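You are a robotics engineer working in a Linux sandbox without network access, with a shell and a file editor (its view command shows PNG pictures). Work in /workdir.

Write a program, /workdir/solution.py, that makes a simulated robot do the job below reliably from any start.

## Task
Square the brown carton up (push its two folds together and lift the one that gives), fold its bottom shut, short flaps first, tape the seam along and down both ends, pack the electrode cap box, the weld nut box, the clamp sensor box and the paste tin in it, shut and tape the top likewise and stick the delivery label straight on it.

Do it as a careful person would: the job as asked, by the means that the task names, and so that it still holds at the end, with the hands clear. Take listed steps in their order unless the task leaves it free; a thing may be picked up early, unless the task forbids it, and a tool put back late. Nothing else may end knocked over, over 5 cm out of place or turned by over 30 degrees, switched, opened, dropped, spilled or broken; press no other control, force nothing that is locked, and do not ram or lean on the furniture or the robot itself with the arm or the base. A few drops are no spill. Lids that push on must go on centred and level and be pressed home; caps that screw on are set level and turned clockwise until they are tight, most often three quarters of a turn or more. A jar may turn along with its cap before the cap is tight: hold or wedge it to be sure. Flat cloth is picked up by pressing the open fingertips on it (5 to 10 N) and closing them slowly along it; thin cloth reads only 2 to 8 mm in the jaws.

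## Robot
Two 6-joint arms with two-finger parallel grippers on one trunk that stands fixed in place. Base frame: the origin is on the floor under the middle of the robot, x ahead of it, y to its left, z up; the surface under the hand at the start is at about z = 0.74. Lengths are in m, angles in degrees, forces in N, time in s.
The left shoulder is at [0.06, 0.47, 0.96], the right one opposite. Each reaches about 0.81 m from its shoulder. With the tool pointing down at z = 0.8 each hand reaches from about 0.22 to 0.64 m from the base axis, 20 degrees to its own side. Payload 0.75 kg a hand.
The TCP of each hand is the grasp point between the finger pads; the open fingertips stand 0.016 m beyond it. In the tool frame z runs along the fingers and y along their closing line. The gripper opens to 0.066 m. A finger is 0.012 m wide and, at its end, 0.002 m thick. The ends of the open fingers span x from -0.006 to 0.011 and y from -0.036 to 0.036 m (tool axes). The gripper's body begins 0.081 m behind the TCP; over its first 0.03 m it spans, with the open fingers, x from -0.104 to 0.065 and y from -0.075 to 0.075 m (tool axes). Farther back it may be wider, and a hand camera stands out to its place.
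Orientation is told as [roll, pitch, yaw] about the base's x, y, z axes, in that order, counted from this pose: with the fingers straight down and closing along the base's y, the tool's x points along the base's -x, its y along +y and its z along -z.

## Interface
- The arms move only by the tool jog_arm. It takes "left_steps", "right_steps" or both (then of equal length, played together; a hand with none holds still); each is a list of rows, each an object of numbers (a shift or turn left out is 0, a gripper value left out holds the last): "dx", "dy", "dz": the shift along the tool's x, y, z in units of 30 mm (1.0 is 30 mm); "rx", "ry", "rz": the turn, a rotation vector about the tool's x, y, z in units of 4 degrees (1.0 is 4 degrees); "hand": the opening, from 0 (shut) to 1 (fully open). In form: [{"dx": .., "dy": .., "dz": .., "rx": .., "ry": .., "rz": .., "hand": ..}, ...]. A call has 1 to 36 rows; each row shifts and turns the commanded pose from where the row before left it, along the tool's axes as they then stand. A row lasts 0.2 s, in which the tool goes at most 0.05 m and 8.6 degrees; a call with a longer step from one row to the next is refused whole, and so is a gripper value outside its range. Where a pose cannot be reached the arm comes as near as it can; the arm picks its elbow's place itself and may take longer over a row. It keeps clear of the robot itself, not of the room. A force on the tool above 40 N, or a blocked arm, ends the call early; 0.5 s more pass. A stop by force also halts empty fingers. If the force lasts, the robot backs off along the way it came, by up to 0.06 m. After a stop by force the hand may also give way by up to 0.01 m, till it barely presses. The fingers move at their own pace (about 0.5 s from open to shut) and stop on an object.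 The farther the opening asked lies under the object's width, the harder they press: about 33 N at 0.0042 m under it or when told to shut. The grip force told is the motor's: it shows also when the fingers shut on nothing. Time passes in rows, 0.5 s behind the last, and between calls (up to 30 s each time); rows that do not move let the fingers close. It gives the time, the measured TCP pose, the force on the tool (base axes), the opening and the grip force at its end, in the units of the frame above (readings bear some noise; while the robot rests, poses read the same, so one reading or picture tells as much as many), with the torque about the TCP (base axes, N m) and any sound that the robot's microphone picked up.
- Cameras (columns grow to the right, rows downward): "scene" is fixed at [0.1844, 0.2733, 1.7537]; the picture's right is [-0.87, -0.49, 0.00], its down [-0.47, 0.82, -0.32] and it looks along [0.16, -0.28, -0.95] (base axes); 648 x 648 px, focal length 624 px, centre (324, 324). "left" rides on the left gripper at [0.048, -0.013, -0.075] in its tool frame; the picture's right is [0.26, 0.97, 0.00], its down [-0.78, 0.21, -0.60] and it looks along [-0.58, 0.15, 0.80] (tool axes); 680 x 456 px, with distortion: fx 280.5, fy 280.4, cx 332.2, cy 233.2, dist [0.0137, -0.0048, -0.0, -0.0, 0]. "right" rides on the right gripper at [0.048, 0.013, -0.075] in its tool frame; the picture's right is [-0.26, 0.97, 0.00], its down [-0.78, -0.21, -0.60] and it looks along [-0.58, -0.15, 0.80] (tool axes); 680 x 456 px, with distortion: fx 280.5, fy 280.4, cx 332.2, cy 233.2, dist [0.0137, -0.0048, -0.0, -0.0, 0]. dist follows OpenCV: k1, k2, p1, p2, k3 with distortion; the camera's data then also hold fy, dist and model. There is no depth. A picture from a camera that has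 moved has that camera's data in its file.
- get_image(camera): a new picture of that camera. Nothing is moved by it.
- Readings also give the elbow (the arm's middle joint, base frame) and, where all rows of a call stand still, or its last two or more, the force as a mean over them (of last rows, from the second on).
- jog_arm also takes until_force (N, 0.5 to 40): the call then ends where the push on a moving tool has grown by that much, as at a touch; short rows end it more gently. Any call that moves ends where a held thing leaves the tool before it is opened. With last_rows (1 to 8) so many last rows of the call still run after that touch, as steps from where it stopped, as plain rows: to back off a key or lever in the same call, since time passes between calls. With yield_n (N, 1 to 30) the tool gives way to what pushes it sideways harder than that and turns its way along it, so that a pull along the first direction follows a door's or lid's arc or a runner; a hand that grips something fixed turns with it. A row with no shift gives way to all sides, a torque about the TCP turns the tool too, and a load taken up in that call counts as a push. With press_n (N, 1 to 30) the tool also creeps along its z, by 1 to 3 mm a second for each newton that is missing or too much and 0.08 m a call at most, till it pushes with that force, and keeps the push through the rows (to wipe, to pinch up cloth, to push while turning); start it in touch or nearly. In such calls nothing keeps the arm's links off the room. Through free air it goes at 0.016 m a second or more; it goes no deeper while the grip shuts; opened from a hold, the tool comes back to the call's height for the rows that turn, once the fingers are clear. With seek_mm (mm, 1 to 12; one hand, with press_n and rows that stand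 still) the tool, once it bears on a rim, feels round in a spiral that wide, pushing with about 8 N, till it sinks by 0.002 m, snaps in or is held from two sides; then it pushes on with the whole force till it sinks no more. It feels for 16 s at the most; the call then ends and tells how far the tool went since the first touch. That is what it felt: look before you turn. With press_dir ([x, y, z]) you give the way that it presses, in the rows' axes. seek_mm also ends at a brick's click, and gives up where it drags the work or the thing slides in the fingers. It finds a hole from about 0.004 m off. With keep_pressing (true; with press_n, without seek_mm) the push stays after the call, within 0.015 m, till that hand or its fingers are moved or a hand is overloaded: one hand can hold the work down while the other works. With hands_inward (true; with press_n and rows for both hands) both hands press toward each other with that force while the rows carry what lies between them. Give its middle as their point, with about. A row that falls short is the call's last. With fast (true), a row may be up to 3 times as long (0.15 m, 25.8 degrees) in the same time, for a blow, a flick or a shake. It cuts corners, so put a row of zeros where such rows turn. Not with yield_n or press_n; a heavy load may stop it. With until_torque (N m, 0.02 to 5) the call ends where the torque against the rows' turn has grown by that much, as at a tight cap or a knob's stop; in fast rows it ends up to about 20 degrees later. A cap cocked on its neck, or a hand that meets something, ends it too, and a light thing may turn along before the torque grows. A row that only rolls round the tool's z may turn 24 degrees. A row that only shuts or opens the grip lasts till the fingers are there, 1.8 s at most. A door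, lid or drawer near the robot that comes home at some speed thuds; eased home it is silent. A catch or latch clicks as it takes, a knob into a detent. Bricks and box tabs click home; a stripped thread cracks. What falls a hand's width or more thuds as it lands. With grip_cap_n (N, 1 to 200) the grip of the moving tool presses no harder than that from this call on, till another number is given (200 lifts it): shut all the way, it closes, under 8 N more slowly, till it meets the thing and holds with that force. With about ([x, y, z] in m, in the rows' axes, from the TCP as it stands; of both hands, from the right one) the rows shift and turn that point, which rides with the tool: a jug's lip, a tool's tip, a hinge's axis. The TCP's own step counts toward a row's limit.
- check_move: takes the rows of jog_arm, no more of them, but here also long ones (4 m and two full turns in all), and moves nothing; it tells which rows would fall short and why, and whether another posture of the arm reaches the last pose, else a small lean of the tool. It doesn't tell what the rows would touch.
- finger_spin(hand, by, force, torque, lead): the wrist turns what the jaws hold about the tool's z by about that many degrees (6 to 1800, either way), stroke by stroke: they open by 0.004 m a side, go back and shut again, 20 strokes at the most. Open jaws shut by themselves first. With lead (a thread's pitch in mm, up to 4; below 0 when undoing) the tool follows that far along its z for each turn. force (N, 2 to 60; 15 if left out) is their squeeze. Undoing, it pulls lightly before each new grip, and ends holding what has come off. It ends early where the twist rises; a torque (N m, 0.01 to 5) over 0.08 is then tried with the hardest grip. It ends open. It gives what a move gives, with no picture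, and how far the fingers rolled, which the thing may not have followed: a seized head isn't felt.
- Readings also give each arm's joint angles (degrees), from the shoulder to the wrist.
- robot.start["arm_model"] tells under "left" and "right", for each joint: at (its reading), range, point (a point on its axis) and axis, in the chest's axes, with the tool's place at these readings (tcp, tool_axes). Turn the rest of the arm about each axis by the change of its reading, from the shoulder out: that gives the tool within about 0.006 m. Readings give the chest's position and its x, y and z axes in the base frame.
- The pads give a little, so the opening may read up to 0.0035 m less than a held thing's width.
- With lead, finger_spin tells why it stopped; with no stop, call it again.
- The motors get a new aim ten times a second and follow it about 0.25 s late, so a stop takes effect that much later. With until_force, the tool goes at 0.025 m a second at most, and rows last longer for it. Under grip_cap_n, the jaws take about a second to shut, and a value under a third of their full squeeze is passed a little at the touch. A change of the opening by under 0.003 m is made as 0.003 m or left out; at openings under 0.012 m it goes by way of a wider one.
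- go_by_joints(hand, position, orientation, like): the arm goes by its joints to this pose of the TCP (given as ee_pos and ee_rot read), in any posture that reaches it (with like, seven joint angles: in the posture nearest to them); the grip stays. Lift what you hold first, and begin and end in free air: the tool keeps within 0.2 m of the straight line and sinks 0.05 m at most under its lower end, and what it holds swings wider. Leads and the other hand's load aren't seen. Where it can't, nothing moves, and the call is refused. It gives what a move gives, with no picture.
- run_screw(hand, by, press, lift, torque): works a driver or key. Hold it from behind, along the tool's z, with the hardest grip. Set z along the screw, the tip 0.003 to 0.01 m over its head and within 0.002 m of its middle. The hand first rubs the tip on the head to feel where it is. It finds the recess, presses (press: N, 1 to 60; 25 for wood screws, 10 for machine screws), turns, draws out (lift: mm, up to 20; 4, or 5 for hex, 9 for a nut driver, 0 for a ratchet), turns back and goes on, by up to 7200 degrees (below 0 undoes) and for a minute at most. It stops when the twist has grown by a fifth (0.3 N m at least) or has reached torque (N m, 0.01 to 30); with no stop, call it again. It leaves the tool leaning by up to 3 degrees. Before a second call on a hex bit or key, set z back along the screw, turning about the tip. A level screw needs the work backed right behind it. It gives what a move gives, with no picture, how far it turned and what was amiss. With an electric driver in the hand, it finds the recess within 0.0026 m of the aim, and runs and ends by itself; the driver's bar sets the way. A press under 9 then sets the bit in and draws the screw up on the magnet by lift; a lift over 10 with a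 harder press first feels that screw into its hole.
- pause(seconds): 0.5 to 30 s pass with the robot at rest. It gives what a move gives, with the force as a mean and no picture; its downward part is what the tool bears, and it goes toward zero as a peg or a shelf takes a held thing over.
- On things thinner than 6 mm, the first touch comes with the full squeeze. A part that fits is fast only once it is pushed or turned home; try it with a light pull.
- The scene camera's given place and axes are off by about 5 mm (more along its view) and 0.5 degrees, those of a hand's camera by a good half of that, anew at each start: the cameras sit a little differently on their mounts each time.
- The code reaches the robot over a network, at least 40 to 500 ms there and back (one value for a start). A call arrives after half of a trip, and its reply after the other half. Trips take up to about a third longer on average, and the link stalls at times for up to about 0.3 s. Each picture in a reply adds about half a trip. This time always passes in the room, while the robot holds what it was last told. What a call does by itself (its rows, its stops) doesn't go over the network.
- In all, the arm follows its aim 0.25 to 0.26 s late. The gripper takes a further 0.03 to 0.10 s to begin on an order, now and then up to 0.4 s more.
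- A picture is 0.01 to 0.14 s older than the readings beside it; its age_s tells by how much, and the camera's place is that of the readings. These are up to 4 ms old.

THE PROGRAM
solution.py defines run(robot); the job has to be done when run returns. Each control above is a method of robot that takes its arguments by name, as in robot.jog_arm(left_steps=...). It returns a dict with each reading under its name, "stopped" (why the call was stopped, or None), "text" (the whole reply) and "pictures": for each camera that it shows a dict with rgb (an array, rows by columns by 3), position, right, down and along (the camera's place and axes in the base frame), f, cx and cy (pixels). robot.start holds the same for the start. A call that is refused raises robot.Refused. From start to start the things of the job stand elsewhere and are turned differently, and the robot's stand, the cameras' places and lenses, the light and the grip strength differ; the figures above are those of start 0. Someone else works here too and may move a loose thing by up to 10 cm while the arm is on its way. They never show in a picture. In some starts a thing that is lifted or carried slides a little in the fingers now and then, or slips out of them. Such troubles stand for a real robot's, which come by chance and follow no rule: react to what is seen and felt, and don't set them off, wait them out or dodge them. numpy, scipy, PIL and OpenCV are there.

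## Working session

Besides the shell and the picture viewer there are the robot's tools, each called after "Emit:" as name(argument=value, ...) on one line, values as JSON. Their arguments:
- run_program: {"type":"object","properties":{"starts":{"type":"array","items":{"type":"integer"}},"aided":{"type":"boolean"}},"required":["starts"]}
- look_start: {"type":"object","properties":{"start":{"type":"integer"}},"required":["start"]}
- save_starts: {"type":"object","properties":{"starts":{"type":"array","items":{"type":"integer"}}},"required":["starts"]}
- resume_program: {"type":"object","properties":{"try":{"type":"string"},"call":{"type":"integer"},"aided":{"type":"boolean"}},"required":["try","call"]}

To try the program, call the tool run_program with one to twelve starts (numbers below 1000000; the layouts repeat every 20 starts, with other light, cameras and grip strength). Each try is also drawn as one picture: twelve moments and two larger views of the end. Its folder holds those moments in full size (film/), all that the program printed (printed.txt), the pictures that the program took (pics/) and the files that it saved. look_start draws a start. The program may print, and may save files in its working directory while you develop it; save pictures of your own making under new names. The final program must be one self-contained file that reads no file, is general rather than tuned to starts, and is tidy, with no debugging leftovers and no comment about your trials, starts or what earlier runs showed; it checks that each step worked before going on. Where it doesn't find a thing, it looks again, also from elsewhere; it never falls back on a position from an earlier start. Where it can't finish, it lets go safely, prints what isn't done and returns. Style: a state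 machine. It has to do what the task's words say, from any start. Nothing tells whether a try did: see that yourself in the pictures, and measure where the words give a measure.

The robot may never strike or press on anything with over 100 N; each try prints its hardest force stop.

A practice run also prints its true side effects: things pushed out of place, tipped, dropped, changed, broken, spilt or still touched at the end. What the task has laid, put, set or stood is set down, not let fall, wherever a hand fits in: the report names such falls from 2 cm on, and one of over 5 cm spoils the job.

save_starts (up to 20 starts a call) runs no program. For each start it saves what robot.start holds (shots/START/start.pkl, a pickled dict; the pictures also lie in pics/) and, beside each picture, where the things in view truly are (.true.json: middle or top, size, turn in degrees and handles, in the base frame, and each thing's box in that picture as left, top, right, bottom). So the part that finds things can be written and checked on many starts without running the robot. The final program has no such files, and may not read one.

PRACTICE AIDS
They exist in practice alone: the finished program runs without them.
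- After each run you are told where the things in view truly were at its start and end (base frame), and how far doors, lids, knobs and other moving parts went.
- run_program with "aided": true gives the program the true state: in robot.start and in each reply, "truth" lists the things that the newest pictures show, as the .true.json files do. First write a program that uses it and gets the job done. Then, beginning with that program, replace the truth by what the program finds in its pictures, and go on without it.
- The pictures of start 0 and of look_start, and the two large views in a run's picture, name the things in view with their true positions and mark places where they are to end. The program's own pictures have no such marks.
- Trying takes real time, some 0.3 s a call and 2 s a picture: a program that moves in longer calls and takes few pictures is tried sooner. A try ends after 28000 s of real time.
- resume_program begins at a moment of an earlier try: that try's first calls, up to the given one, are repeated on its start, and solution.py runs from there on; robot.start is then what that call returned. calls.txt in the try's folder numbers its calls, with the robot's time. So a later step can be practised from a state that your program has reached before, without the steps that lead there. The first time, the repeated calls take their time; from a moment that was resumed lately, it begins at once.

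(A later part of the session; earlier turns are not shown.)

```bash
cd /workdir; cat src/40_fit.py src/50_ways.py
```

```text
# ---------------------------------------------------------------- fitting shapes to pictures

TABLE_MIDDLE = vec(0.42, -0.1)
HUES = {"card": vec(0.18, -0.19), "orange": vec(0.42, -0.36), "green": vec(-0.4, -0.16), "blue": vec(-0.35, 0.38),
        "yellow": vec(0.1, -0.55), "red": vec(0.85, 0.05), "tape": vec(0.4, -0.7)}


def tones(view):
    """Logarithms of red over green, blue over green and green for each pixel."""
    red, green, blue = cv2.split(np.log(cv2.GaussianBlur(view.rgb.astype(np.float32), (0, 0), 0.7) + 2))
    return np.dstack([red - green, blue - green, green])


def table_tone(views):
    """The tone in which a camera shows the bare table."""
    places = np.mgrid[0.2:0.62:0.015, -0.7:0.55:0.015, TABLE:TABLE + 1].reshape(3, -1).T
    seen = []
    for view in views:
        pixels = view.pixels(places)
        columns, rows = pixels[view.shows(pixels) & (view.depths(places) > 0.05)].round().astype(int).T
        seen.append(tones(view)[rows, columns])
    seen = np.vstack(seen)
    seen = seen[seen[:, 2] > np.percentile(seen[:, 2], 90) - 0.5]
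    tone = np.median(seen, 0)
    for radius in (0.12, 0.06, 0.04):
        tone = np.median(seen[np.linalg.norm(seen[:, :2] - tone[:2], axis=1) < radius], 0)
    return tone


def likeness(view, colour):
    """For each pixel: 1 where it has that colour, -1 where it has not, 0 where a dark part of the robot may hide it."""
    if colour not in view.maps:
        tone = tones(view) - view.table
        chroma, light = tone[..., :2], tone[..., 2]
        dark = (light < -0.6) & (chroma[..., 1] > -0.07) & (np.abs(chroma[..., 0]) < 0.2) | (light < -2.0)
        if colour == "white":
            table = np.exp(view.table[2] + vec(view.table[0], 0, view.table[1]))
            level = (view.rgb / table).astype(np.float32)
            like = np.clip(5 * (np.minimum(level[..., 2], 1.15 * level[..., 0]) - 1.15), -5, 1.5)
        elif colour == "gun":
            like = np.maximum(likeness(view, "red"), likeness(view, "tape"))
            like[(chroma[..., 0] > 0.4) & (chroma[..., 1] < 0.1)] = 1
        else:
            hue = HUES[colour]
            along, across = chroma @ hue / (hue @ hue), np.abs(chroma @ vec(-hue[1], hue[0])) / (hue @ hue)
            least = 0.7 if colour == "orange" else 0.5
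            like = np.clip((along - least) / 0.25, -1, np.clip((0.2 + 0.25 * along - across) / 0.06, -1, 1))
            like[dark | (along > 2.6) & (colour == "card")] = 0
        view.maps[colour] = like.astype(np.float32)
    return view.maps[colour]


def sample(image, pixels):
    pixels = pixels.astype(np.float32)
    return cv2.remap(image, pixels[..., 0], pixels[..., 1], cv2.INTER_LINEAR)


def silhouette(pieces, size):
    """A mask of the convex hulls of some sets of pixels."""
    mask = np.zeros(size[::-1], np.uint8)
    for pixels in pieces:
        cv2.fillConvexPoly(mask, cv2.convexHull(np.round(16 * np.clip(pixels, -1e4, 1e4)).astype(np.int32)), 1, shift=4)
    return mask


def search(view, colour, shape, around, radius, yaws, border=None, cell=0.0025):
    """The best match of a level shape within `radius` of a place: (x, y, yaw) and its merit, 1 at the most.

    The shape has `colour` inside, and round it another one or, if given, that of `border`.
    """
    base = np.vstack(shape(vec(*around[:2], 0)))
    height = base[:, 2].mean()

    def footprint(points):
        rays = points - view.pose.p
        return ((view.pose.p + rays * (height - view.pose.p[2]) / rays[:, 2:])[:, :2] - around[:2]) / cell

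    if view.pose.p[2] < base[:, 2].max() + max(0.05, np.ptp(base[:, 2])):
        return None, -np.inf
    half = int(1.1 * np.linalg.norm(footprint(base), axis=1).max()) + 7
    steps = np.arange(-half - int(radius / cell), half + int(radius / cell) + 1) * cell
    ground = np.stack([*np.meshgrid(around[0] + steps, around[1] + steps), np.full((len(steps),) * 2, height)], -1)
    pixels = np.where(view.depths(ground)[..., None] > 0.03, view.pixels(ground), -9)
    within = sample(likeness(view, colour), pixels)
    if colour == "white":
        within = np.clip(cv2.morphologyEx(within, cv2.MORPH_CLOSE, np.ones((3, 3))), -1, 1)
    beside = -within if border is None else sample(likeness(view, border), pixels)
    best = (None, -np.inf)
    for yaw in yaws:
        inside = silhouette([footprint(piece) + half for piece in shape(vec(*around[:2], yaw))], (2 * half + 1,) * 2)
        ring = cv2.dilate(inside, np.ones((9, 9) if border is None else (5, 5))) - inside
        merits = sum(cv2.matchTemplate(image, (part / (2 * part.sum())).astype(np.float32), cv2.TM_CCORR)
                     for image, part in ((within, inside), (beside, ring)))
        _, merit, _, (column, row) = cv2.minMaxLoc(merits)
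        if merit > best[1]:
            best = (vec(*ground[row + half, column + half, :2], yaw), merit)
    return best


def outline(view, pieces):
    """Points on the outline of some convex pieces, as mixtures of their corners, and the outward normals there."""
    first = np.cumsum([0] + [len(piece) for piece in pieces])
    ahead = [i for i, piece in enumerate(pieces) if view.depths(piece).min() > 0.02]
    corners = view.pixels(np.vstack(pieces))
    mixtures, normals = [np.zeros((0, first[-1]))], [np.zeros((0, 2))]
    for i in ahead:
        hull = first[i] + cv2.convexHull(corners[first[i]:first[i + 1]].astype(np.float32), returnPoints=False).ravel()
        for a, b in zip(hull, np.roll(hull, -1)):
            edge = corners[b] - corners[a]
            count = min(int(norm(edge) / 4 + 0.6), 60)
            mixture = np.zeros((count, first[-1]))
            mixture[:, b] = (np.arange(count) + 0.5) / max(count, 1)
            mixture[:, a] = 1 - mixture[:, b]
            mixtures.append(mixture)
            normals.append(np.tile(vec(edge[1], -edge[0]) / max(norm(edge), 1e-9), (count, 1)))
    mixtures, normals = np.vstack(mixtures), np.vstack(normals)
    pixels = view.pixels(mixtures @ np.vstack(pieces))
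    mixtures, normals, pixels = (part[view.shows(pixels, 8)] for part in (mixtures, normals, pixels))
    if len(pixels):
        mask = silhouette([corners[first[i]:first[i + 1]] for i in ahead], view.size)
        free = ~sample(mask, pixels[:, None] + normals[:, None] * vec(2, 4, 6)[:, None]).any(1)
        mixtures, normals = mixtures[free], normals[free]
    return mixtures, normals


def edge_offsets(like, pixels, normals, reach):
    """How far along each normal the nearest strong step from 1 to -1 lies, and whether there is one."""
    steps = np.arange(-np.ceil(reach.max()) - 4, np.ceil(reach.max()) + 4.1, 0.5)
    profiles = sample(like, pixels[:, None] + normals[:, None] * steps[:, None])
    kernel = np.r_[np.ones(5), 0, -np.ones(5)] / 5
    drops = cv2.filter2D(profiles, -1, kernel[None].astype(np.float32))
    peaks = (drops >= np.roll(drops, 1, 1)) & (drops >= np.roll(drops, -1, 1)) & (drops > 1.1)
    peaks &= np.abs(steps) <= reach[:, None]
    best = np.argmax(peaks * (drops + 1 - np.abs(steps) / reach[:, None]), 1)
    near = np.maximum(drops - 0.8 * drops[np.arange(len(best)), best, None], 0) * (np.abs(steps - steps[best, None]) < 2)
    return (near * steps).sum(1) / np.maximum(near.sum(1), 1e-9), peaks.any(1)


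def fit(views, colour, shape, guess, spread, reach=0.015):
    """Adjust a shape's values till its outline lies on the edges in the views.

    `shape(values)` gives convex pieces as arrays of corners; `spread` tells how far each value may be off.
    Gives the values and, for each view, the share of the unhidden outline that agrees.
    """
    guess, spread = np.array(guess, float), np.array(spread, float)
    change, shares = np.zeros(len(guess)), np.zeros(len(views))
    for limit in np.geomspace(reach, 0.003, 6):
        values = guess + spread * change
        pieces = shape(values)
        corners = np.vstack(pieces)
        moved = [np.vstack(shape(values + 0.01 * step)) for step in np.diag(spread)]
        slopes, misses = [np.zeros((0, len(guess)))], [np.zeros(0)]
        for i, view in enumerate(views):
            mixtures, normals = outline(view, pieces)
            shares[i] = 0
            if len(normals) < 8:
                continue
            like = likeness(view, colour)
            pixels = view.pixels(mixtures @ corners)
            scale = view.depths(mixtures @ corners) / view.focal[0]
            offsets, found = edge_offsets(like, pixels, normals, np.maximum(limit / scale, 2))
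            sides = sample(like, pixels[:, None] + normals[:, None] * vec(-3, 3)[:, None])
            shares[i] = found.sum() / max(np.sum(found | (np.abs(sides).min(1) > 0.3)), len(found) / 3)
            if shares[i] > 0.4:
                slope = [((view.pixels(mixtures @ shifted) - pixels) * normals).sum(1) for shifted in moved]
                slopes.append((100 * np.array(slope) * scale).T[found])
                misses.append((offsets * scale)[found])
        slopes, misses, step = np.vstack(slopes), np.concatenate(misses), np.zeros(len(guess))
        for _ in range(6):
            weights = 1 / (0.002 ** 2 + (limit / 4) ** 2) / (1 + ((misses - slopes @ step) / (limit / 3)) ** 2)
            step = np.linalg.solve(slopes.T * weights @ slopes + np.eye(len(guess)), slopes.T * weights @ misses - change)
        change += step
    return guess + spread * change, shares


def locate(views, colour, shape, known, yaws, least, border=None, reach=0.006):
    """(x, y, yaw) of a level shape, at the place that the views bear out best; None if they do not show it.

    A shape with a `known` place is looked for there first, and then round about it.
    """
    if known is not None:
        place, shares = fit(views, colour, shape, known, (0.01, 0.01, 8), reach)
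        if shares.max() > 0.8:
            return place
    best = (0.6, None)
    for view in views:
        guess, merit = search(view, colour, shape, *((TABLE_MIDDLE, 0.6) if known is None else (known, 0.16)), yaws, border)
        if merit > least / 2:
            guess, merit = search(view, colour, shape, guess, np.ptp(np.vstack(shape(guess)), axis=0).max() / 2, yaws, border)
        if merit > least:
            place, shares = fit(views, colour, shape, guess, (0.01, 0.01, 8), reach)
            best = max(best, (shares[shares > 0.55].sum(), place), key=lambda found: found[0])
        if best[0] > 0.75 * min(len(views), 4):
            break
    return best[1]


# ---------------------------------------------------------------- the hands' ways

def leaning(side, tilt, spin=0.0):
    """Tool axes that point `tilt` degrees from straight down toward the other arm, closing along x till spun."""
    s = SIDES[side]
    return axes_zx((0, s * sind(tilt), -cosd(tilt)), vec(0, -s * cosd(tilt), -sind(tilt))) @ turn(spin * Z)


def opening_way(side, carton, goal, pitch, along):
    """Squeeze the lying carton's two folds; lift the right one a little; swing it up, dragging the underside to `goal`."""
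    tip = vec(0.011 if pitch < 0 else 0.0025, 0, 0.016)
    start, underside = carton.spread, carton.underside()

    def key(angle, force, gap=0.0, height=0.0, down=0, pace=0.008):
        frame = underside.toward(goal, np.interp(angle, (max(start, 37), max(start + 1, 75)), (0, 1)))
        upper = vec(along, -LENGTH / 2 - WIDTH * cosd(angle), CARD + WIDTH * sind(angle))
        lower = vec(along, LENGTH / 2, CARD)
        if side == "left":
            point, force = lower + (0, 0.002 + gap, -0.003), min(force, 14)
            R = from_euler((np.interp(angle, (60, 90), (-30, -42)), pitch, -10 * (pitch < 0)))
        else:
            point, R, down = upper - (0, 0.005 + gap, 0.011), from_euler((10 - 0.15 * angle, pitch, 0)), 0
        return Key(frame @ tool_at(point + height * Z, R, tip), 0, frame.R @ (SIDES[side] * force * unit(lower - upper) - down * Z), pace)

    angles, forces = (4, 8, 12, 16, 22, 30, 37, 45, 55, 65, 75, 83, 90), (18, 22, 18, 14, 11, 8, 6, 5, 4, 4, 3, 3, 3)
    squeeze = [key(start, 0, 0.02, 0.07), key(start, 0, 0.014, 0.01, pace=0.012), key(start, 0, 0.012, down=5, pace=0.004),
               key(start, 0, down=5, pace=0.004), key(start, min(np.interp(start, angles, forces), 14), down=4)]
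    swing = [(angle, key(angle, force, down=3)) for angle, force in zip(angles, forces) if angle > start]
    return [squeeze + [key for angle, key in swing if angle < 5], [key for angle, key in swing if 5 < angle < 35],
            [key for angle, key in swing if angle > 35]]


def creasing_way(underside, pitch, along, farthest=135):
    """The right hand bears on the lying carton's upper right fold; it rocks that past square, so that it stays square."""
    def key(angle, press, off=0.0):
        radial = vec(0, -cosd(angle), sind(angle))
        fold = vec(along, -LENGTH / 2 - 0.002 - off, 0.0055 + off) + WIDTH * radial
        return Key(underside @ tool_at(fold, from_euler((-30, pitch, 0)), vec(0.0025, 0.005, 0.0013)), 0, -press * underside.R @ radial, 0.008)

    return [[key(93, 0), key(96, 5)], [key(angle, 5) for angle in np.linspace(105, farthest, 4)]
            + [key(angle, 0) for angle in np.linspace(farthest, 88, 5)] + [key(88, 0, 0.03)]]


def carrying_way(side, start, end, contact, roll, spin):
    """Pinch the carton between its end walls, lift it, roll it about its length and set it down.

    `start` and `end` are the level poses of its middle, `contact` is where the hands bear, counted from
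    there. The left hand is a pivot; the right one turns the carton with its two open fingers.
    """
    s = SIDES[side]

    def key(middle, rolled=0.0, force=14.0, gap=0.002, pace=0.012):
        point = turn(rolled * Y) @ contact - s * (LENGTH / 2 + CARD / 2 + gap) * Y
        if side == "left" or not roll:
            R, opening = leaning(side, 50, spin), 0
        else:
            R, opening = turn((spin + rolled) * Y) @ leaning(side, 90 - 12 * cosd(spin + rolled)), 0.055
        return Key(middle @ tool_at(point, R), opening, s * force * middle.R[:, 1], pace)

    height = 0.95 if roll else start.p[2] + 0.025
    lifted, above = (Pose((*pose.p[:2], height), pose.R) for pose in (start, end))
    turning = lifted.toward(above, 0.5) if not roll else Pose((max(end.p[0], 0.36), *above.p[1:]), start.toward(end, 0.5).R)
    keys = [key(start, force=0, gap=0.025), key(start, force=0, pace=0.006), key(start), key(start), key(lifted)]
    keys += [key(turning, rolled) for rolled in np.linspace(0, roll, 1 + abs(roll) // 30)]
    return [keys + [key(above, roll), key(end + 0.012 * Z, roll), key(end + -0.001 * Z, roll, pace=0.005),
                    key(end, roll, 0), key(end, roll, 0, 0.025, 0.006)]]


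def short_flap_way(side, carton, tilt):
    """Fold a short flap in with one finger, then roll the hand so that the other brings the front flap over it."""
    s = SIDES[side]
    wall = carton.flap(1, side, 0) @ Pose(R=turn(s * 90 * Z))

    def key(angle, spin=0, opening=FULL_OPENING, gap=0.004, inward=0, down=0, out=0.0, pace=0.015):
        radius = np.interp(angle, (0, 90), (0.05, 0.035))
        tip = vec(-0.034, s * (radius * sind(angle) - gap * cosd(angle) - out), radius * cosd(angle) + gap * sind(angle) + 0.4 * out)
        pose = Pose(wall(tip), carton.pose.R @ leaning(side, tilt, s * spin)) @ Pose((0, s * (opening / 2 + 0.001), -0.016))
        return Key(pose, opening, wall.R @ vec(0, s * inward, -down), pace)

    keys = [key(0, gap=0.03), key(0, gap=0.008, pace=0.01)]
    keys += [key(angle, inward=np.interp(angle, (0, 42, 98), (0, 4, 0)), down=6 * angle / 98) for angle in range(7, 99, 7)]
    keys += [key(98, spin, gap=0.002, down=6) for spin in (30, 60, 90)]
    keys += [key(98, 90, opening, gap=0.002, down=6) for opening in (0.022, 0.022, FULL_OPENING)]
    return [keys + [key(90, 90, gap=0.006), key(90, 90, gap=0.006, out=0.09, pace=0.01)]]


def back_flap_way(carton, slant):
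    """The right hand comes round the back flap's edge; swings it most of the way down; slips off it."""
    def key(angle, opening, out=0.0, down=0):
        flap = carton.flap(1, "back", angle)
        ahead = cosd(slant) * flap.R[:, 1] - sind(slant) * flap.R[:, 2]
        return Key(Pose(flap(0, -0.115, 0.066) - out * ahead, axes_zy(ahead, flap.R[:, 0])), opening, -down * Z, 0.012)

    start = min(carton.flaps[2], 70)
    return [[key(start, 0.04, 0.05), key(start, 0.04)], [key(angle, 0, down=4) for angle in np.linspace(start, 75, 7)[1:]],
            [key(75, 0.012), key(75, 0.012), key(75, 0.012, 0.05)]]


def front_flap_way(carton, tilt):
    """The left hand swings the front flap down; opens its other finger over the back flap; holds both flaps shut."""
    R = carton.pose.R @ leaning("left", tilt)

    def key(angle, opening, gap=0.004, down=0):
        tip = carton.flap(1, "front", angle)(gap, -0.085, np.interp(angle, (35, 75), (0.068, 0.056)))
        return Key(tool_at(tip, R, vec(0, -opening / 2 - 0.001, 0.016)), opening, -down * Z, 0.01)

    start = min(carton.flaps[0], 45) - 4
    return [[key(start, 0, 0.025)] + [key(angle, 0, down=down) for angle, down in zip(np.linspace(start, 80, 8), np.linspace(2, 9, 8))],
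            [key(55, 0), key(55, FULL_OPENING), key(65, FULL_OPENING, down=5), key(75, FULL_OPENING, down=8)],
            [Key(tool_at(carton.pose(0, 0.085, HALF_HEIGHT + 0.002), R), FULL_OPENING, -18 * Z, 0.004)]]


def steadying_way(carton, across, along, tilt, bearing, spin):
    """The left hand bears on a long flap, clear of the seam."""
    R = carton.pose.R @ turn(bearing * Z) @ leaning("left", tilt, spin)
    return [[Key(tool_at(carton.pose(across, along, HALF_HEIGHT + height), R), 0, -down * Z, pace)
             for height, down, pace in ((0.03, 0, 0.01), (0.002, 0, 0.008), (0.002, 18, 0.008))]]


def taping_way(carton, grip, near=-35, far=58):
    """The tape gun's way up the right end and along the seam to the middle, and on from there and down the left end.

    `grip` is the tool's pose in the gun's axes.
    """
    def key(y, z, lean, push=(0, 0), pace=0.008):
        gun = Pose(R=axes_zx(-X, vec(0, -sind(lean), -cosd(lean))))
        return Key(carton.pose @ Pose((0, y, z)) @ gun @ Pose(-ROLLER) @ grip, None, carton.pose.R @ vec(0, *push), pace)

    end, top, low = HALF_LENGTH + ROLLER_RADIUS, HALF_HEIGHT + ROLLER_RADIUS, HALF_HEIGHT - 0.055
    corner = [(HALF_LENGTH + 0.018 * cosd(angle), HALF_HEIGHT + 0.018 * sind(angle)) for angle in (15, 45, 75)]
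    first = [key(-end - 0.03, low + 0.01, near), key(-end, low, near, pace=0.006), key(-end, low, near, (7, 0)),
             key(-end, HALF_HEIGHT - 0.008, near, (7, 0), 0.005)]
    first += [key(-y, z, lean, pace=0.004) for (y, z), lean in zip(corner, np.linspace(near, -5, 5)[1:4])]
    first += [key(-HALF_LENGTH + 0.008, top, -5, (1, -8), 0.004), key(0, top, -5, (1, -8))]
    second = [key(HALF_LENGTH - 0.008, top, -5, (1, -8))]
    second += [key(y, z, lean, pace=0.004) for (y, z), lean in zip(corner[::-1], np.linspace(-5, far, 5)[1:4])]
    second += [key(end, HALF_HEIGHT - 0.008, far, (-8, 0), 0.004), key(end, low, far, (-8, 0), 0.005), key(end, low, far),
               key(end + 0.035, low + 0.01, 45), key(end + 0.06, low + 0.05, 25), key(end + 0.06, top + 0.04, 0, pace=0.015)]
    return [first, second]


def lowering_way(pose, opening, height=0.08):
    """Come straight down to a pose."""
    return [[Key(pose + height * Z, opening), Key(pose + 0.02 * Z, opening, pace=0.012), Key(pose, opening, pace=0.005)]]


def packing_way(carton, item, grip, spin, lean):
    """Lower an item into its corner of the carton, with the hand leaning toward the middle."""
    across, along = item.slot
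    _, width, height = item.size
    R = turn(-across * 19 * Y) @ turn(along * lean * X) @ turn(spin * Z)
    rest = vec(across * 0.039, along * 0.052, 2 * CARD - HALF_HEIGHT + (np.abs(R[2]) @ item.size) / 2)
    return [[Key(carton.pose @ Pose(rest * (inward, inward, 1) + rise * Z, R) @ grip, None, pace=pace)
             for inward, rise, pace in ((0.5, 0.21, 0.015), (0.85, 0.09, 0.012), (1, 0.015, 0.01), (1, 0, 0.004))]]
```

```bash
cd /workdir; cat src/60_bench.py src/65_hands.py
```

```text
# ---------------------------------------------------------------- what lies on the bench

class Bench:
    """What the cameras have shown of the things on the table."""

    def __init__(self, robot, arms):
        self.robot, self.arms = robot, arms
        self.errors, self.tones = {}, {}
        self.carton = self.gun = self.label = None
        self.items = packing_list()
        self.fixtures, self.feeder, self.doubts = [BACK_WALL], [], []

    def picture(self, camera):
        picture = self.robot.get_image(camera=camera)["pictures"][camera]
        view = View(camera, picture, self.arms[camera].angles if camera in SIDES else None)
        if self.errors:
            view.correct(self.errors[camera])
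            view.table = self.tones[camera]
        return view

    def pictures(self, *cameras):
        return [self.picture(camera) for camera in ("scene", *cameras)]

    def calibrate(self, views):
        """Find the errors of the arms and cameras from overlapping views. Gives the landmarks seen."""
        places, sightings = landmarks(views)
        if len(places) < 100:
            raise Failed("the pictures have too little in common")
        errors, places, agreeing = adjust(views, places, sightings)
        self.errors = dict(zip(CAMERAS, errors))
        for camera in CAMERAS:
            own = [view for view in views if view.camera == camera]
            self.tones[camera] = table_tone(own)
            for view in own:
                view.table = self.tones[camera]
        for side in SIDES:
            self.arms[side].recalibrate(self.errors[side][:6], self.errors[side][6:9])
        return places[~np.isnan(places[:, 0])]

    def things(self, *without):
        """The solids of all that stands on the table."""
        solids = self.fixtures + self.feeder
        if "items" not in without:
            solids += [item.solid() for item in self.items if item.pose and item not in without]
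        if self.carton and "carton" not in without:
            solids += self.carton.solids()
        if self.gun and "gun" not in without:
            solids += [part.moved(self.gun) for part in GUN_PARTS]
        if self.label and "label" not in without:
            solids.append(Solid(self.label, LABEL_SIZE))
        return solids

    def find_leaflet(self, spots):
        """The leaning leaflet, as the plane on which most of the high landmarks lie."""
        spots = spots[(spots[:, 2] > TABLE + 0.09) & (spots[:, 2] < TABLE + 0.28) & (spots[:, 0] > 0.4) & (spots[:, 1] < 0.15)]
        best = (0, None, None)
        for yaw in range(-30, 31, 2):
            R = turn(yaw * Z) @ turn(LEAFLET_LEAN * Y)
            local = (spots - TABLE * Z) @ R
            near = np.abs(local[:, 0] - local[:, :1]) < 0.005
            if len(spots) and near.sum(1).max() > best[0]:
                best = (near.sum(1).max(), R, local[near[near.sum(1).argmax()]])
        count, R, local = best
        if count < 15:
            return False
        depth, (low, high) = np.median(local[:, 0]), np.percentile(local[:, 1], (2, 98))
        slack = max(LEAFLET_WIDTH - (high - low), 0.02) * 0.6
        foot = Pose(TABLE * Z + level((0, 0, 0), heading(R[:, 0]))(depth / cosd(LEAFLET_LEAN) * X), R)
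        self.fixtures.append(span((0, 0.2), (low - slack, high + slack), (0, LEAFLET_HEIGHT)).moved(foot))
        return True

    def find_item(self, item, views):
        place = locate(views, "white", item.label, place_of(item.pose), [0] if item.round else range(0, 180, 10), 0.1, item.colour)
        if place is not None:
            item.pose = item.resting(place)
        return place is not None

    def find_gun(self, views):
        place = locate(views, "red", lambda place: gun_pieces(gun_resting(place)), place_of(self.gun), range(0, 360, 8), 0.5, reach=0.012)
        if place is not None:
            self.gun = gun_resting(place)
        return place is not None

    def find_label(self, views):
        place = locate(views, "white", lambda place: [Solid(label_resting(place), LABEL_SIZE).corners()], place_of(self.label),
                       range(-90, 90, 6), 0.6)
        if place is not None:
            self.label = label_resting(place)
            self.feeder = [FEEDER.moved(self.label)]
        return place is not None

    def find_flat_carton(self, views):
        flat = Carton((0, 0, 0), lying=True, spread=FLAT)
        place = locate(views, "card", lambda place: flat.changed(place=place).pieces(), self.carton and self.carton.place,
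                       range(-60, 61, 4), 0.5, reach=0.012)
        if place is not None:
            self.carton = flat.changed(place=place)
        return place is not None

    def expect(self, carton, *otherwise):
        """Note how the carton should be after a move, and how else it may be till it is seen again."""
        self.carton, self.doubts = carton, list(otherwise)

    def find_carton(self, views):
        def fitted(carton, place):
            def shaped(values):
                return carton.changed(place=values[:3], spread=values[3], flaps=values[4:])

            doubt = [0.01, 0.01, 4, 0.5 if carton.sealed else 6] + [2 if carton.lying else 8] * 4
            values, shares = fit(views, "card", lambda values: shaped(values).pieces(), [*place, carton.spread, *carton.flaps], doubt, 0.02)
            return np.sort(shares)[-2:].mean(), shaped(values)

        def searched(carton):
            yaws = carton.place[2] + np.arange(-40, 41, 5)
            place, _ = search(views[0], "card", lambda place: carton.changed(place=place).pieces(), carton.place, 0.16, yaws, cell=0.004)
            return carton.place if place is None else place

        share, carton = fitted(self.carton, self.carton.place)
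        if share < 0.85:
            others = [fitted(guess, searched(guess)) for guess in [self.carton] + self.doubts]
            share, carton = max([(share, carton)] + others, key=lambda found: found[0])
        if share > 0.6:
            self.expect(carton)
        return share > 0.6

    def find_grip(self, views, grip):
        """The right tool's pose in the axes of the gun that it holds, which was `grip`; None if the views do not show it."""
        def shifted(values):
            return grip @ Pose(values[:3], turn(values[3:]))

        tool = self.arms.right.pose
        values, shares = fit(views, "gun", lambda values: gun_pieces(tool @ shifted(values).inverse(), True), np.zeros(6),
                             (0.005, 0.002, 0.003, 1, 5, 1.5), 0.02)
        return shifted(values) if shares.max() > 0.6 else None


# ---------------------------------------------------------------- planning and looking

PARK = vec(-55, -42, 122, 0, 80, 0)


class Way:
    """A hand's keys in stages, with what was chosen for them, how well the arm gets through them, and its joint path."""

    def __init__(self, side, stages=(), choice=None, merit=-np.inf, path=None):
        self.side, self.stages, self.choice, self.merit, self.path = side, list(stages), choice, merit, path

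    def moved(self, shift):
        stages = [[Key(shift @ key.pose, key.opening, shift.R @ key.push, key.pace) for key in stage] for stage in self.stages]
        return Way(self.side, stages, self.choice, self.merit, self.path)


def first_good(options, merit=lambda option: option.merit, good=0.8):
    """The first option that is good enough, else the best one."""
    best = None
    for option in options:
        if best is None or merit(option) > merit(best):
            best = option
        if merit(best) > good:
            break
    return best


def least_merit(ways):
    return min(way.merit for way in ways)


class Hands:
    """Chooses the hands' ways among the things on the bench, and takes hands and cameras where they are needed."""

    def __init__(self, robot):
        self.arms = Arms(robot)
        self.bench = Bench(robot, self.arms)

    def choose(self, side, make, choices, clear, touched=(), good=0.8, holding=None):
        """The way `make(choice)` for the first of the choices that the arm manages well, else for the best.

        `holding` tells what the hand will hold by then, if not what it holds now.
        """
        clear, touched = Crowd(clear), Crowd(list(touched) + FURNITURE)
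        arm, best = copy.copy(self.arms[side]), Way(side)
        if holding:
            arm.load, arm.width = holding, holding.width
        for choice in choices:
            stages = make(choice)
            merit, path = arm.rehearse(sum(stages, []), clear, touched, best.merit)
            if merit > best.merit:
                best = Way(side, stages, choice, merit, path)
            if merit > good:
                break
        return best

    def enter(self, *ways):
        """Take the hands to where their ways begin."""
        for way in ways:
            if way.merit < 0:
                raise Failed(f"the {way.side} hand cannot get at its work")
        for way in ways:
            self.arms.travel(way.side, way.path[0], self.bench.things(), way.stages[0][0].opening)

    def follow(self, *ways):
        """Go through the next stage of each way, in step."""
        self.arms.follow(**{way.side: way.stages.pop(0) for way in ways})

    def shift(self, side, shift, opening=None):
        """Move a hand straight by so much, no longer pushing."""
        self.arms.follow(**{side: [Key(self.arms[side].goal + shift, opening, pace=0.012)]})

    def watch(self, side, target, offset):
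        """Take a hand's camera to about `offset` from the target, with the target clear of the fingers."""
        arm, things = self.arms[side], self.bench.things()
        crowd = Crowd(things + FURNITURE + self.arms[other(side)].solids())
        toward = unit((shoulder(side) - target - offset) * (1, 1, 0))
        options = []
        for detour in (0 * Z, 0.06 * Z, 0.06 * toward, 0.06 * toward + 0.07 * Z, 0.14 * toward, 0.14 * toward + 0.1 * Z, 0.24 * toward):
            eye = target + offset + detour
            for roll in range(0, 360, 15):
                camera = Pose(eye, axes_zx(target - eye, vec(1, 0.2, 0.1)) @ turn(roll * Z) @ turn(-20 * X))
                q = arm.reach(camera @ CAMERA_ON_TOOL[side].inverse())
                if q is not None and comfort(q) > 0.6:
                    options.append((norm((q - arm.q) * (1, 1, 1, 0.6, 0.6, 0.4)) + 1000 * norm(detour), q))
        for _, q in sorted(options, key=lambda option: option[0]):
            if arm.clearance(q, crowd, FULL_OPENING) > 0.035:
                return self.arms.travel(side, q, things, FULL_OPENING)
        self.park(side)

    def park(self, side):
        self.arms.travel(side, PARK, self.bench.things(), FULL_OPENING)

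    def look_round(self, name, find, target, *sides):
        """Find a thing near the target with the scene camera and these hands' cameras, from one place after another."""
        for bearing, distance, height in ((0, 0.28, 0.22), (30, 0.2, 0.3), (-30, 0.3, 0.28)):
            for side in sides:
                self.watch(side, target, turn(SIDES[side] * (bearing - 100) * Z) @ vec(distance, 0, height))
            if find(self.bench.pictures(*sides)):
                return
        raise Failed(f"the {name} is not to be seen")

    def approach(self, name, find, where, plan):
        """Take the hands to the ways that `plan` gives, and give these once the thing is seen to be still there."""
        confirmed = False
        for _ in range(4):
            ways, before = plan(), where()
            sides = [way.side for way in ways]
            self.enter(*ways)
            seen = find(self.bench.pictures(*sides))
            if confirmed and not seen:
                return ways
            if not seen:
                self.look_round(name, find, before.p, *sides)
            distance, angle = before.gap(where())
            confirmed = distance < 0.012 and angle < 6
            if confirmed and seen:
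                return [way.moved(where() @ before.inverse()) for way in ways]
        raise Failed(f"the {name} does not stay in its place")
```

```bash
cd /workdir; cat src/70_job.py
```

```text
# ---------------------------------------------------------------- the job

SURVEY = np.array([[56, 26, 78, -25, 60, 126], [44, 22, 81, -11, 56, -91], [73, 31, 92, -69, 67, -109], [66, -30, 118, -33, 70, -22],
                   [-36, 7, 134, 63, 90, -38], [-23, 12, 101, 63, 96, 27], [-27, -15, 150, 82, 60, 138]], float)
UNSEEN = [span((0.1, 0.8), (-0.8, 0.8), (TABLE, 0.83)), span((0.5, 0.85), (-0.7, 0.7), (TABLE, 0.88)),
          span((0.58, 0.85), (-0.7, 0.7), (TABLE, 1.03)), BACK_WALL]
WORK_SPOTS = [(x, y, yaw) for x in (0.375, 0.355) for yaw in (12, 16) for y in (-0.175, -0.16, -0.195)]
UPRIGHT = [(0, 0)]
SLANTED = [(0, 0), (20, 0), (-20, 0), (40, 0), (-40, 0), (0, 15), (0, -15), (25, 15), (-25, 15), (25, -15), (-25, -15), (55, 0), (-55, 0)]


def held_gun(grip):
    return Load("gun", grip, 0.02, GUN_PARTS, GUN_MASS, GUN_CENTRE, ROLLER)


def held_item(item, grip):
    return Load(item, grip, item.size[1], [item.solid(Pose())], 0.1)


class Job(Hands):
    """The state machine: each state looks, acts, and names the state that checks its work and goes on."""

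    def __init__(self, robot):
        super().__init__(robot)
        self.robot, self.failures = robot, Counter()
        self.done = []
        self.spot = self.gun_home = None

    # ------------------------------------------------------------ getting ready

    def survey(self):
        """Look over the bench with both hands, calibrate arms and cameras, and find all things."""
        arms, bench, views = self.arms, self.bench, []
        for side in SIDES:
            arms.anchor(side)
        arms.travel("left", PARK, UNSEEN)
        aside = vec(5, -3, 0, 0, -4, 25) * (0, 1, -1)[self.failures["survey"] % 3]
        for side in ("right", "left"):
            for q in SURVEY + aside:
                arms.travel(side, q, UNSEEN, margin=0.04)
                views.insert(0, bench.picture(side))
            arms.travel(side, PARK, UNSEEN)
        views.insert(0, bench.picture("scene"))
        spots = bench.calibrate(views)
        found = {"leaflet": bench.find_leaflet(spots), "carton": bench.find_flat_carton(views), "tape gun": bench.find_gun(views),
                 "label": bench.find_label(views), **{item.name: bench.find_item(item, views) for item in bench.items}}
        for name in found:
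            if not found[name]:
                raise Failed(f"the {name} is not to be seen")
        return "clear"

    def clear(self):
        """Move aside any item that lies where the carton or the hands have to go."""
        bench = self.bench
        self.spot = self.spot or self.choose_spot()
        needed = [span((-0.125, 0.125), (-0.16, 0.175), (0, 0.3)).moved(level((*self.spot[:2], TABLE), self.spot[2]))]
        if bench.carton.lying:
            ways = self.opening_ways("items")
            needed += bench.carton.solids() + bench.carton.opened(ways[0].choice[0], 135).solids()
            needed += [solid for way in ways for q in way.path or () for solid in self.arms[way.side].solids(q, 0)]
        needed = Crowd(needed)
        for item in sorted(self.loose_items(), key=lambda item: -item.pose.p[1]):
            if needed.distance(item.solid().skin(0.015)) < 0.006:
                places = [(x, y) for x in np.arange(0.24, 0.5, 0.04) for y in np.arange(0.08, 0.5, 0.04)]
                places = [place for place in places if needed.distance(drum((*place, TABLE + 0.02), 0.055, 0.04)) > 0.01]
                self.move_item(item, sorted(places, key=lambda place: norm(place - vec(0.26, 0.1))))
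                return "clear"
        return "square" if bench.carton.lying else "fold_short"

    def choose_spot(self):
        """The place for the carton at which both hands and the tape gun reach all of it best."""
        fixed = self.bench.things("carton", "items")

        def merit(spot):
            merits = []
            for carton in (Carton(spot), Carton(spot, sealed=True)):
                merits += [way.merit for way in self.short_flap_ways(carton, fixed)]
                merits += [self.taping(carton, GUN_GRIP, fixed).merit]
            return min(merits)

        return first_good(((spot, merit(spot)) for spot in WORK_SPOTS), lambda option: option[1], 0.6)[0]

    def loose_items(self):
        return [item for item in self.bench.items if item.pose]

    # ------------------------------------------------------------ the carton

    def look_at_carton(self):
        self.look_round("carton", self.bench.find_carton, self.bench.carton.middle.p, "left", "right")
        return self.bench.carton

    def approach_carton(self, plan):
        bench = self.bench
        find = bench.find_flat_carton if bench.carton.spread == FLAT else bench.find_carton
        return self.approach("carton", find, lambda: bench.carton.middle, plan)

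    def opening_ways(self, *without):
        carton, things = self.bench.carton, self.bench.things("carton", *without)
        x, y, yaw = place_of(carton.underside())
        goals = [level((np.clip(x, 0.34, 0.38), np.clip(y - 0.03, -0.24, aside), TABLE), np.clip(yaw, -5, 12)) for aside in (-0.19, -0.21, -0.17)]

        def ways(goal):
            choices = [(goal, pitch, along) for pitch in (0, -15, -30, -40) for along in (-0.01, -0.03, 0.015)]
            return [self.choose(side, lambda choice: opening_way(side, carton, *choice)
                                + (creasing_way(*choice) if side == "right" else []), choices, things) for side in SIDES]

        return first_good(map(ways, goals), least_merit, 0.6)

    def square(self):
        """Open the carton into a tube and crease it so that it stays square."""
        arms, bench = self.arms, self.bench
        left, right = self.approach_carton(self.opening_ways)
        flat, back_down = bench.carton, {way.side: way.stages[0][:-5:-1] for way in (left, right)}
        bench.expect(flat.opened(left.choice[0], 90), flat, flat.opened(left.choice[0], 60))
        self.follow(left, right)
        while flat.spread < 5 and norm(arms.right.push) < 29 and max(norm(arms.left.force), norm(arms.right.force)) < 33:
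            arms.follow(right=[Key(arms.right.goal, 0, arms.right.push + 3 * unit(arms.right.push))])
        self.follow(left, right)
        if norm(arms.left.pose(FINGERTIP) - arms.right.pose(FINGERTIP)) > norm(arms.left.goal(FINGERTIP) - arms.right.goal(FINGERTIP)) + 0.008:
            arms.follow(**back_down)
            bench.expect(flat)
            raise Failed("the fold does not give")
        self.follow(left, right)
        bench.expect(bench.carton, bench.carton.opened(bench.carton.underside(), 62))
        self.follow(right)
        self.shift("left", vec(0, 0.03, 0.004))
        self.shift("left", vec(-0.02, 0.08, 0.1))
        self.follow(right)
        return "stand"

    def carry(self, end, roll, contacts):
        """Carry the carton between both hands, rolling it by so much, till it stands as `end` does."""
        bench = self.bench

        def ways(contact):
            spins = {"left": (70, 40, 0, 110, 180), "right": (-90, -80, -70, 90) if roll == 90 else (roll, 0)}
            return [self.choose(side, lambda spin: carrying_way(side, bench.carton.middle, end.middle, vec(*contact), roll, spin),
                                spins[side], bench.things("carton")) for side in SIDES]

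        both = self.approach_carton(lambda: first_good(map(ways, contacts), least_merit, 0.6))
        bench.expect(end, bench.carton)
        self.follow(*both)

    def stand(self):
        """Stand the squared carton on its top flaps, so that its bottom is up."""
        carton = self.look_at_carton()
        if not carton.lying:
            return "fold_short"
        if abs(carton.spread - 90) > 9:
            self.note_failure("square", "the carton has sprung back")
            return "clear"
        self.tick("square the carton up")
        self.carry(Carton(self.spot, spread=carton.spread), 90, [(-0.02, 0, 0.025), (-0.02, 0, 0.04), (0, 0, 0.025)])
        return "fold_short"

    def short_flap_ways(self, carton, things):
        return [self.choose(side, lambda tilt: short_flap_way(side, carton, tilt), (62, 58, 54), things) for side in SIDES]

    def fold_short(self):
        """Fold both short flaps in and lean the front flap on them."""
        bench = self.bench
        carton = self.look_at_carton()
        if carton.lying:
            return "stand"
        if min(carton.flaps[1], carton.flaps[3]) > 70 and carton.flaps[0] > 25:
            return "fold_long"
        ways = self.approach_carton(lambda: self.short_flap_ways(bench.carton, bench.things("carton")))
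        bench.expect(bench.carton.changed(flaps=(39, 86, 0, 86)), bench.carton)
        self.follow(*ways)
        carton = self.look_at_carton()
        if min(carton.flaps[1], carton.flaps[3]) < 70 or carton.flaps[0] < 25:
            raise Failed("the short flaps have sprung up")
        return "fold_long"

    def fold_long(self):
        """Fold both long flaps down; the left hand stays on them."""
        arms, bench = self.arms, self.bench

        def ways():
            things = bench.things("carton")
            return [self.choose("left", lambda tilt: front_flap_way(bench.carton, tilt), (42, 35, 50), things),
                    self.choose("right", lambda slant: back_flap_way(bench.carton, slant), (20, 10, 30), things)]

        front, back = self.approach_carton(ways)
        carton = bench.carton
        bench.expect(carton.changed(flaps=[90] * 4), carton.changed(flaps=(60, 90, 0, 90)), carton.changed(flaps=(60, 90, 55, 90)))
        self.follow(back)
        arms.grip("right", 0)
        if not 0.001 < arms.right.width < 0.009:
            raise Failed("the right hand has missed the back flap")
        for way in (front, back, front, back, front):
            self.follow(way)
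        self.look_round("carton", bench.find_carton, carton.middle.p, "right")
        if bench.carton.flaps.min() < 80:
            raise Failed("the long flaps are not shut")
        return "fetch_gun"

    # ------------------------------------------------------------ taping

    def gun_way(self, gun, opening):
        def way(twist):
            return lowering_way(gun @ Pose(GUN_GRIP.p, turn(twist * Z) @ GUN_GRIP.R), opening, 0.08 if opening else 0.14)

        return self.choose("right", way, (0, 5, -5, 10, -10, 15, -15, 20, -20), self.bench.things("gun"), good=0.35)

    def fetch_gun(self):
        arms, bench = self.arms, self.bench
        self.look_round("tape gun", bench.find_gun, bench.gun(0.05, 0, 0), "right")
        way, = self.approach("tape gun", bench.find_gun, lambda: bench.gun, lambda: [self.gun_way(bench.gun, 0.05)])
        self.follow(way)
        arms.grip("right", 0)
        if not 0.014 < arms.right.width < 0.028:
            raise Failed("the right hand has missed the tape gun")
        self.gun_home, bench.gun, arms.right.load = bench.gun, None, held_gun(GUN_GRIP)
        self.shift("right", 0.14 * Z)
        return "tape"

    def taping(self, carton, grip, things):
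        """The gun's whole way over the carton."""
        return self.choose("right", lambda leans: taping_way(carton, grip, *leans),
                           [(near, far) for far in (58, 54) for near in (-25, -35, -15)], things, holding=held_gun(grip))

    def tape(self):
        """Run a strip up the right end, along the seam and down the left end."""
        arms, bench = self.arms, self.bench
        carton, things = bench.carton, bench.things("carton")
        way = self.taping(carton, GUN_GRIP, things)
        self.enter(way)
        grip = bench.find_grip(bench.pictures("left", "right"), GUN_GRIP) or GUN_GRIP
        arms.right.load = held_gun(grip)
        first, second = taping_way(carton, grip, *way.choice)
        arms.follow(right=first)
        gun = [solid for q in arms.right.line(arms.right.q, second) or () for solid in arms.right.solids(q)]
        steady = self.choose("left", lambda choice: steadying_way(carton, *choice),
                             [(0.068, 0.1, tilt, bearing, spin) for bearing in (-30, -45, -15) for spin in (-90, 0)
                              for tilt in (65, 72, 55)],
                             things + gun)
        self.shift("left", vec(0, 0.02, 0.03))
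        self.enter(steady)
        self.follow(steady)
        arms.follow(right=second)
        self.shift("left", 0.04 * Z)
        return "return_gun"

    def return_gun(self):
        arms, bench = self.arms, self.bench
        way = self.gun_way(self.gun_home, None)
        self.enter(way)
        self.follow(way)
        arms.grip("right", 0.05)
        bench.gun, arms.right.load = arms.right.goal @ GUN_GRIP.inverse(), NOTHING
        self.shift("right", 0.08 * Z)
        return "check_tape"

    def check_tape(self):
        carton = self.look_at_carton()
        if carton.flaps.min() < 80:
            raise Failed("the flaps have opened")
        self.tick("shut and tape the top" if carton.sealed else "shut and tape the bottom")
        return "label" if carton.sealed else "turn_over"

    def turn_over(self):
        """Turn the carton onto its taped bottom."""
        carton = self.bench.carton
        self.carry(Carton(self.spot, spread=180 - carton.spread, sealed=True), -180, [(0, 0, -0.015), (0, 0, -0.03), (0, 0, 0)])
        return "pack"

    # ------------------------------------------------------------ the items

    def approach_item(self, item, plan):
        return self.approach(item.name, lambda views: self.bench.find_item(item, views), lambda: item.pose, plan)[0]

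    def handling(self, side, item, tilts, onward):
        """The ways to take an item and to put it down, which `onward(side, load)` gives, for the grip that suits both."""
        things = self.bench.things(item)

        def ways(grip):
            taking = self.choose(side, lambda grip: lowering_way(item.pose @ grip, FULL_OPENING), [grip], things)
            return [taking, onward(side, held_item(item, grip)) if taking.merit > 0 else taking]

        return first_good(map(ways, item.grips(tilts)), least_merit, 0.5)

    def take(self, item, plan):
        """Grip an item and lift it; gives the hand and its load."""
        way = self.approach_item(item, lambda: plan()[:1])
        arm = self.arms[way.side]
        self.follow(way)
        self.arms.grip(way.side, 0)
        if abs(arm.width - item.size[1] + 0.001) > 0.005:
            raise Failed(f"the {way.side} hand has missed the {item.name}")
        arm.load = held_item(item, way.choice)
        item.pose = None
        self.shift(way.side, 0.08 * Z)
        return way.side, arm.load

    def put(self, way):
        """Set the item in the hand down at the end of the way, and leave it."""
        arm = self.arms[way.side]
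        item, opening = arm.load.thing, min(arm.load.width + 0.012, FULL_OPENING)
        back = [Key(key.pose, opening, pace=0.012) for key in way.stages[0][-2::-1]]
        self.enter(way)
        self.follow(way)
        self.arms.grip(way.side, opening)
        item.pose, arm.load = item.resting(place_of(arm.goal @ arm.load.grip.inverse())), NOTHING
        self.arms.follow(**{way.side: back})

    def move_item(self, item, places, suits=lambda pose: True):
        """Take an item to the first of the places that is free and suits."""
        things = self.bench.things(item)
        crowd = Crowd(things + FURNITURE[1:])
        poses = (item.resting((*place, yaw)) for place in places for yaw in range(0, 180, 30))
        poses = list(islice((pose for pose in poses if crowd.distance(item.solid(pose).skin(0.02)) > 0.025 and suits(pose)), 24))

        def setting(side, load):
            flips = [pose @ level(0 * Z, flip) for pose in poses for flip in (0, 180)]
            return self.choose(side, lambda pose: lowering_way(pose @ load.grip, None), flips, things, holding=load)

        def plan():
            return first_good((self.handling(side, item, SLANTED, setting) for side in SIDES), least_merit, 0.4)

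        self.put(setting(*self.take(item, plan)))

    def packing(self, side, load):
        carton, item = self.bench.carton, load.thing
        choices = [(spin, lean) for lean in (5, 10, 0) for spin in np.arange(90, 450, 30 if item.round else 180)]
        return self.choose(side, lambda choice: packing_way(carton, item, load.grip, *choice), choices,
                           self.bench.things(item, "carton"), carton.solids(), 0.5, load)

    def pack(self):
        """Put the next item into the carton; the left hand first brings it into the right one's reach if need be."""
        bench = self.bench
        if not self.loose_items():
            return "fold_short"
        self.look_at_carton()
        item = min(self.loose_items(), key=lambda item: norm(item.pose.p - shoulder("right")))

        def plan():
            return self.handling("right", item, UPRIGHT, self.packing)

        def suits(pose):
            return self.choose("right", lambda grip: lowering_way(pose @ grip, FULL_OPENING), item.grips(UPRIGHT), bench.things(item)).merit > 0.5

        if plan()[0].merit < 0.4:
            places = [(x, y) for y in np.arange(0.0, 0.1, 0.015) for x in np.arange(0.22, 0.33, 0.02)]
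            self.move_item(item, sorted(places, key=lambda place: norm(place - vec(0.25, 0.04))), suits)
        self.park("left")
        self.put(self.packing(*self.take(item, plan)))
        item.pose = None
        self.tick("pack the " + item.name)
        return "pack"

    def label(self):
        return None

    # ------------------------------------------------------------ running

    def tick(self, step):
        if step not in self.done:
            self.done.append(step)

    def note_failure(self, state, reason):
        print(f"{state}: {reason}")
        self.failures[state] += 1
        if self.failures[state] > 3:
            raise Failed(reason)

    def step(self, state):
        return getattr(self, state)()

    def run(self, state="survey"):
        while state:
            state = self.step(state)


def run(robot):
    Job(robot).run()
```

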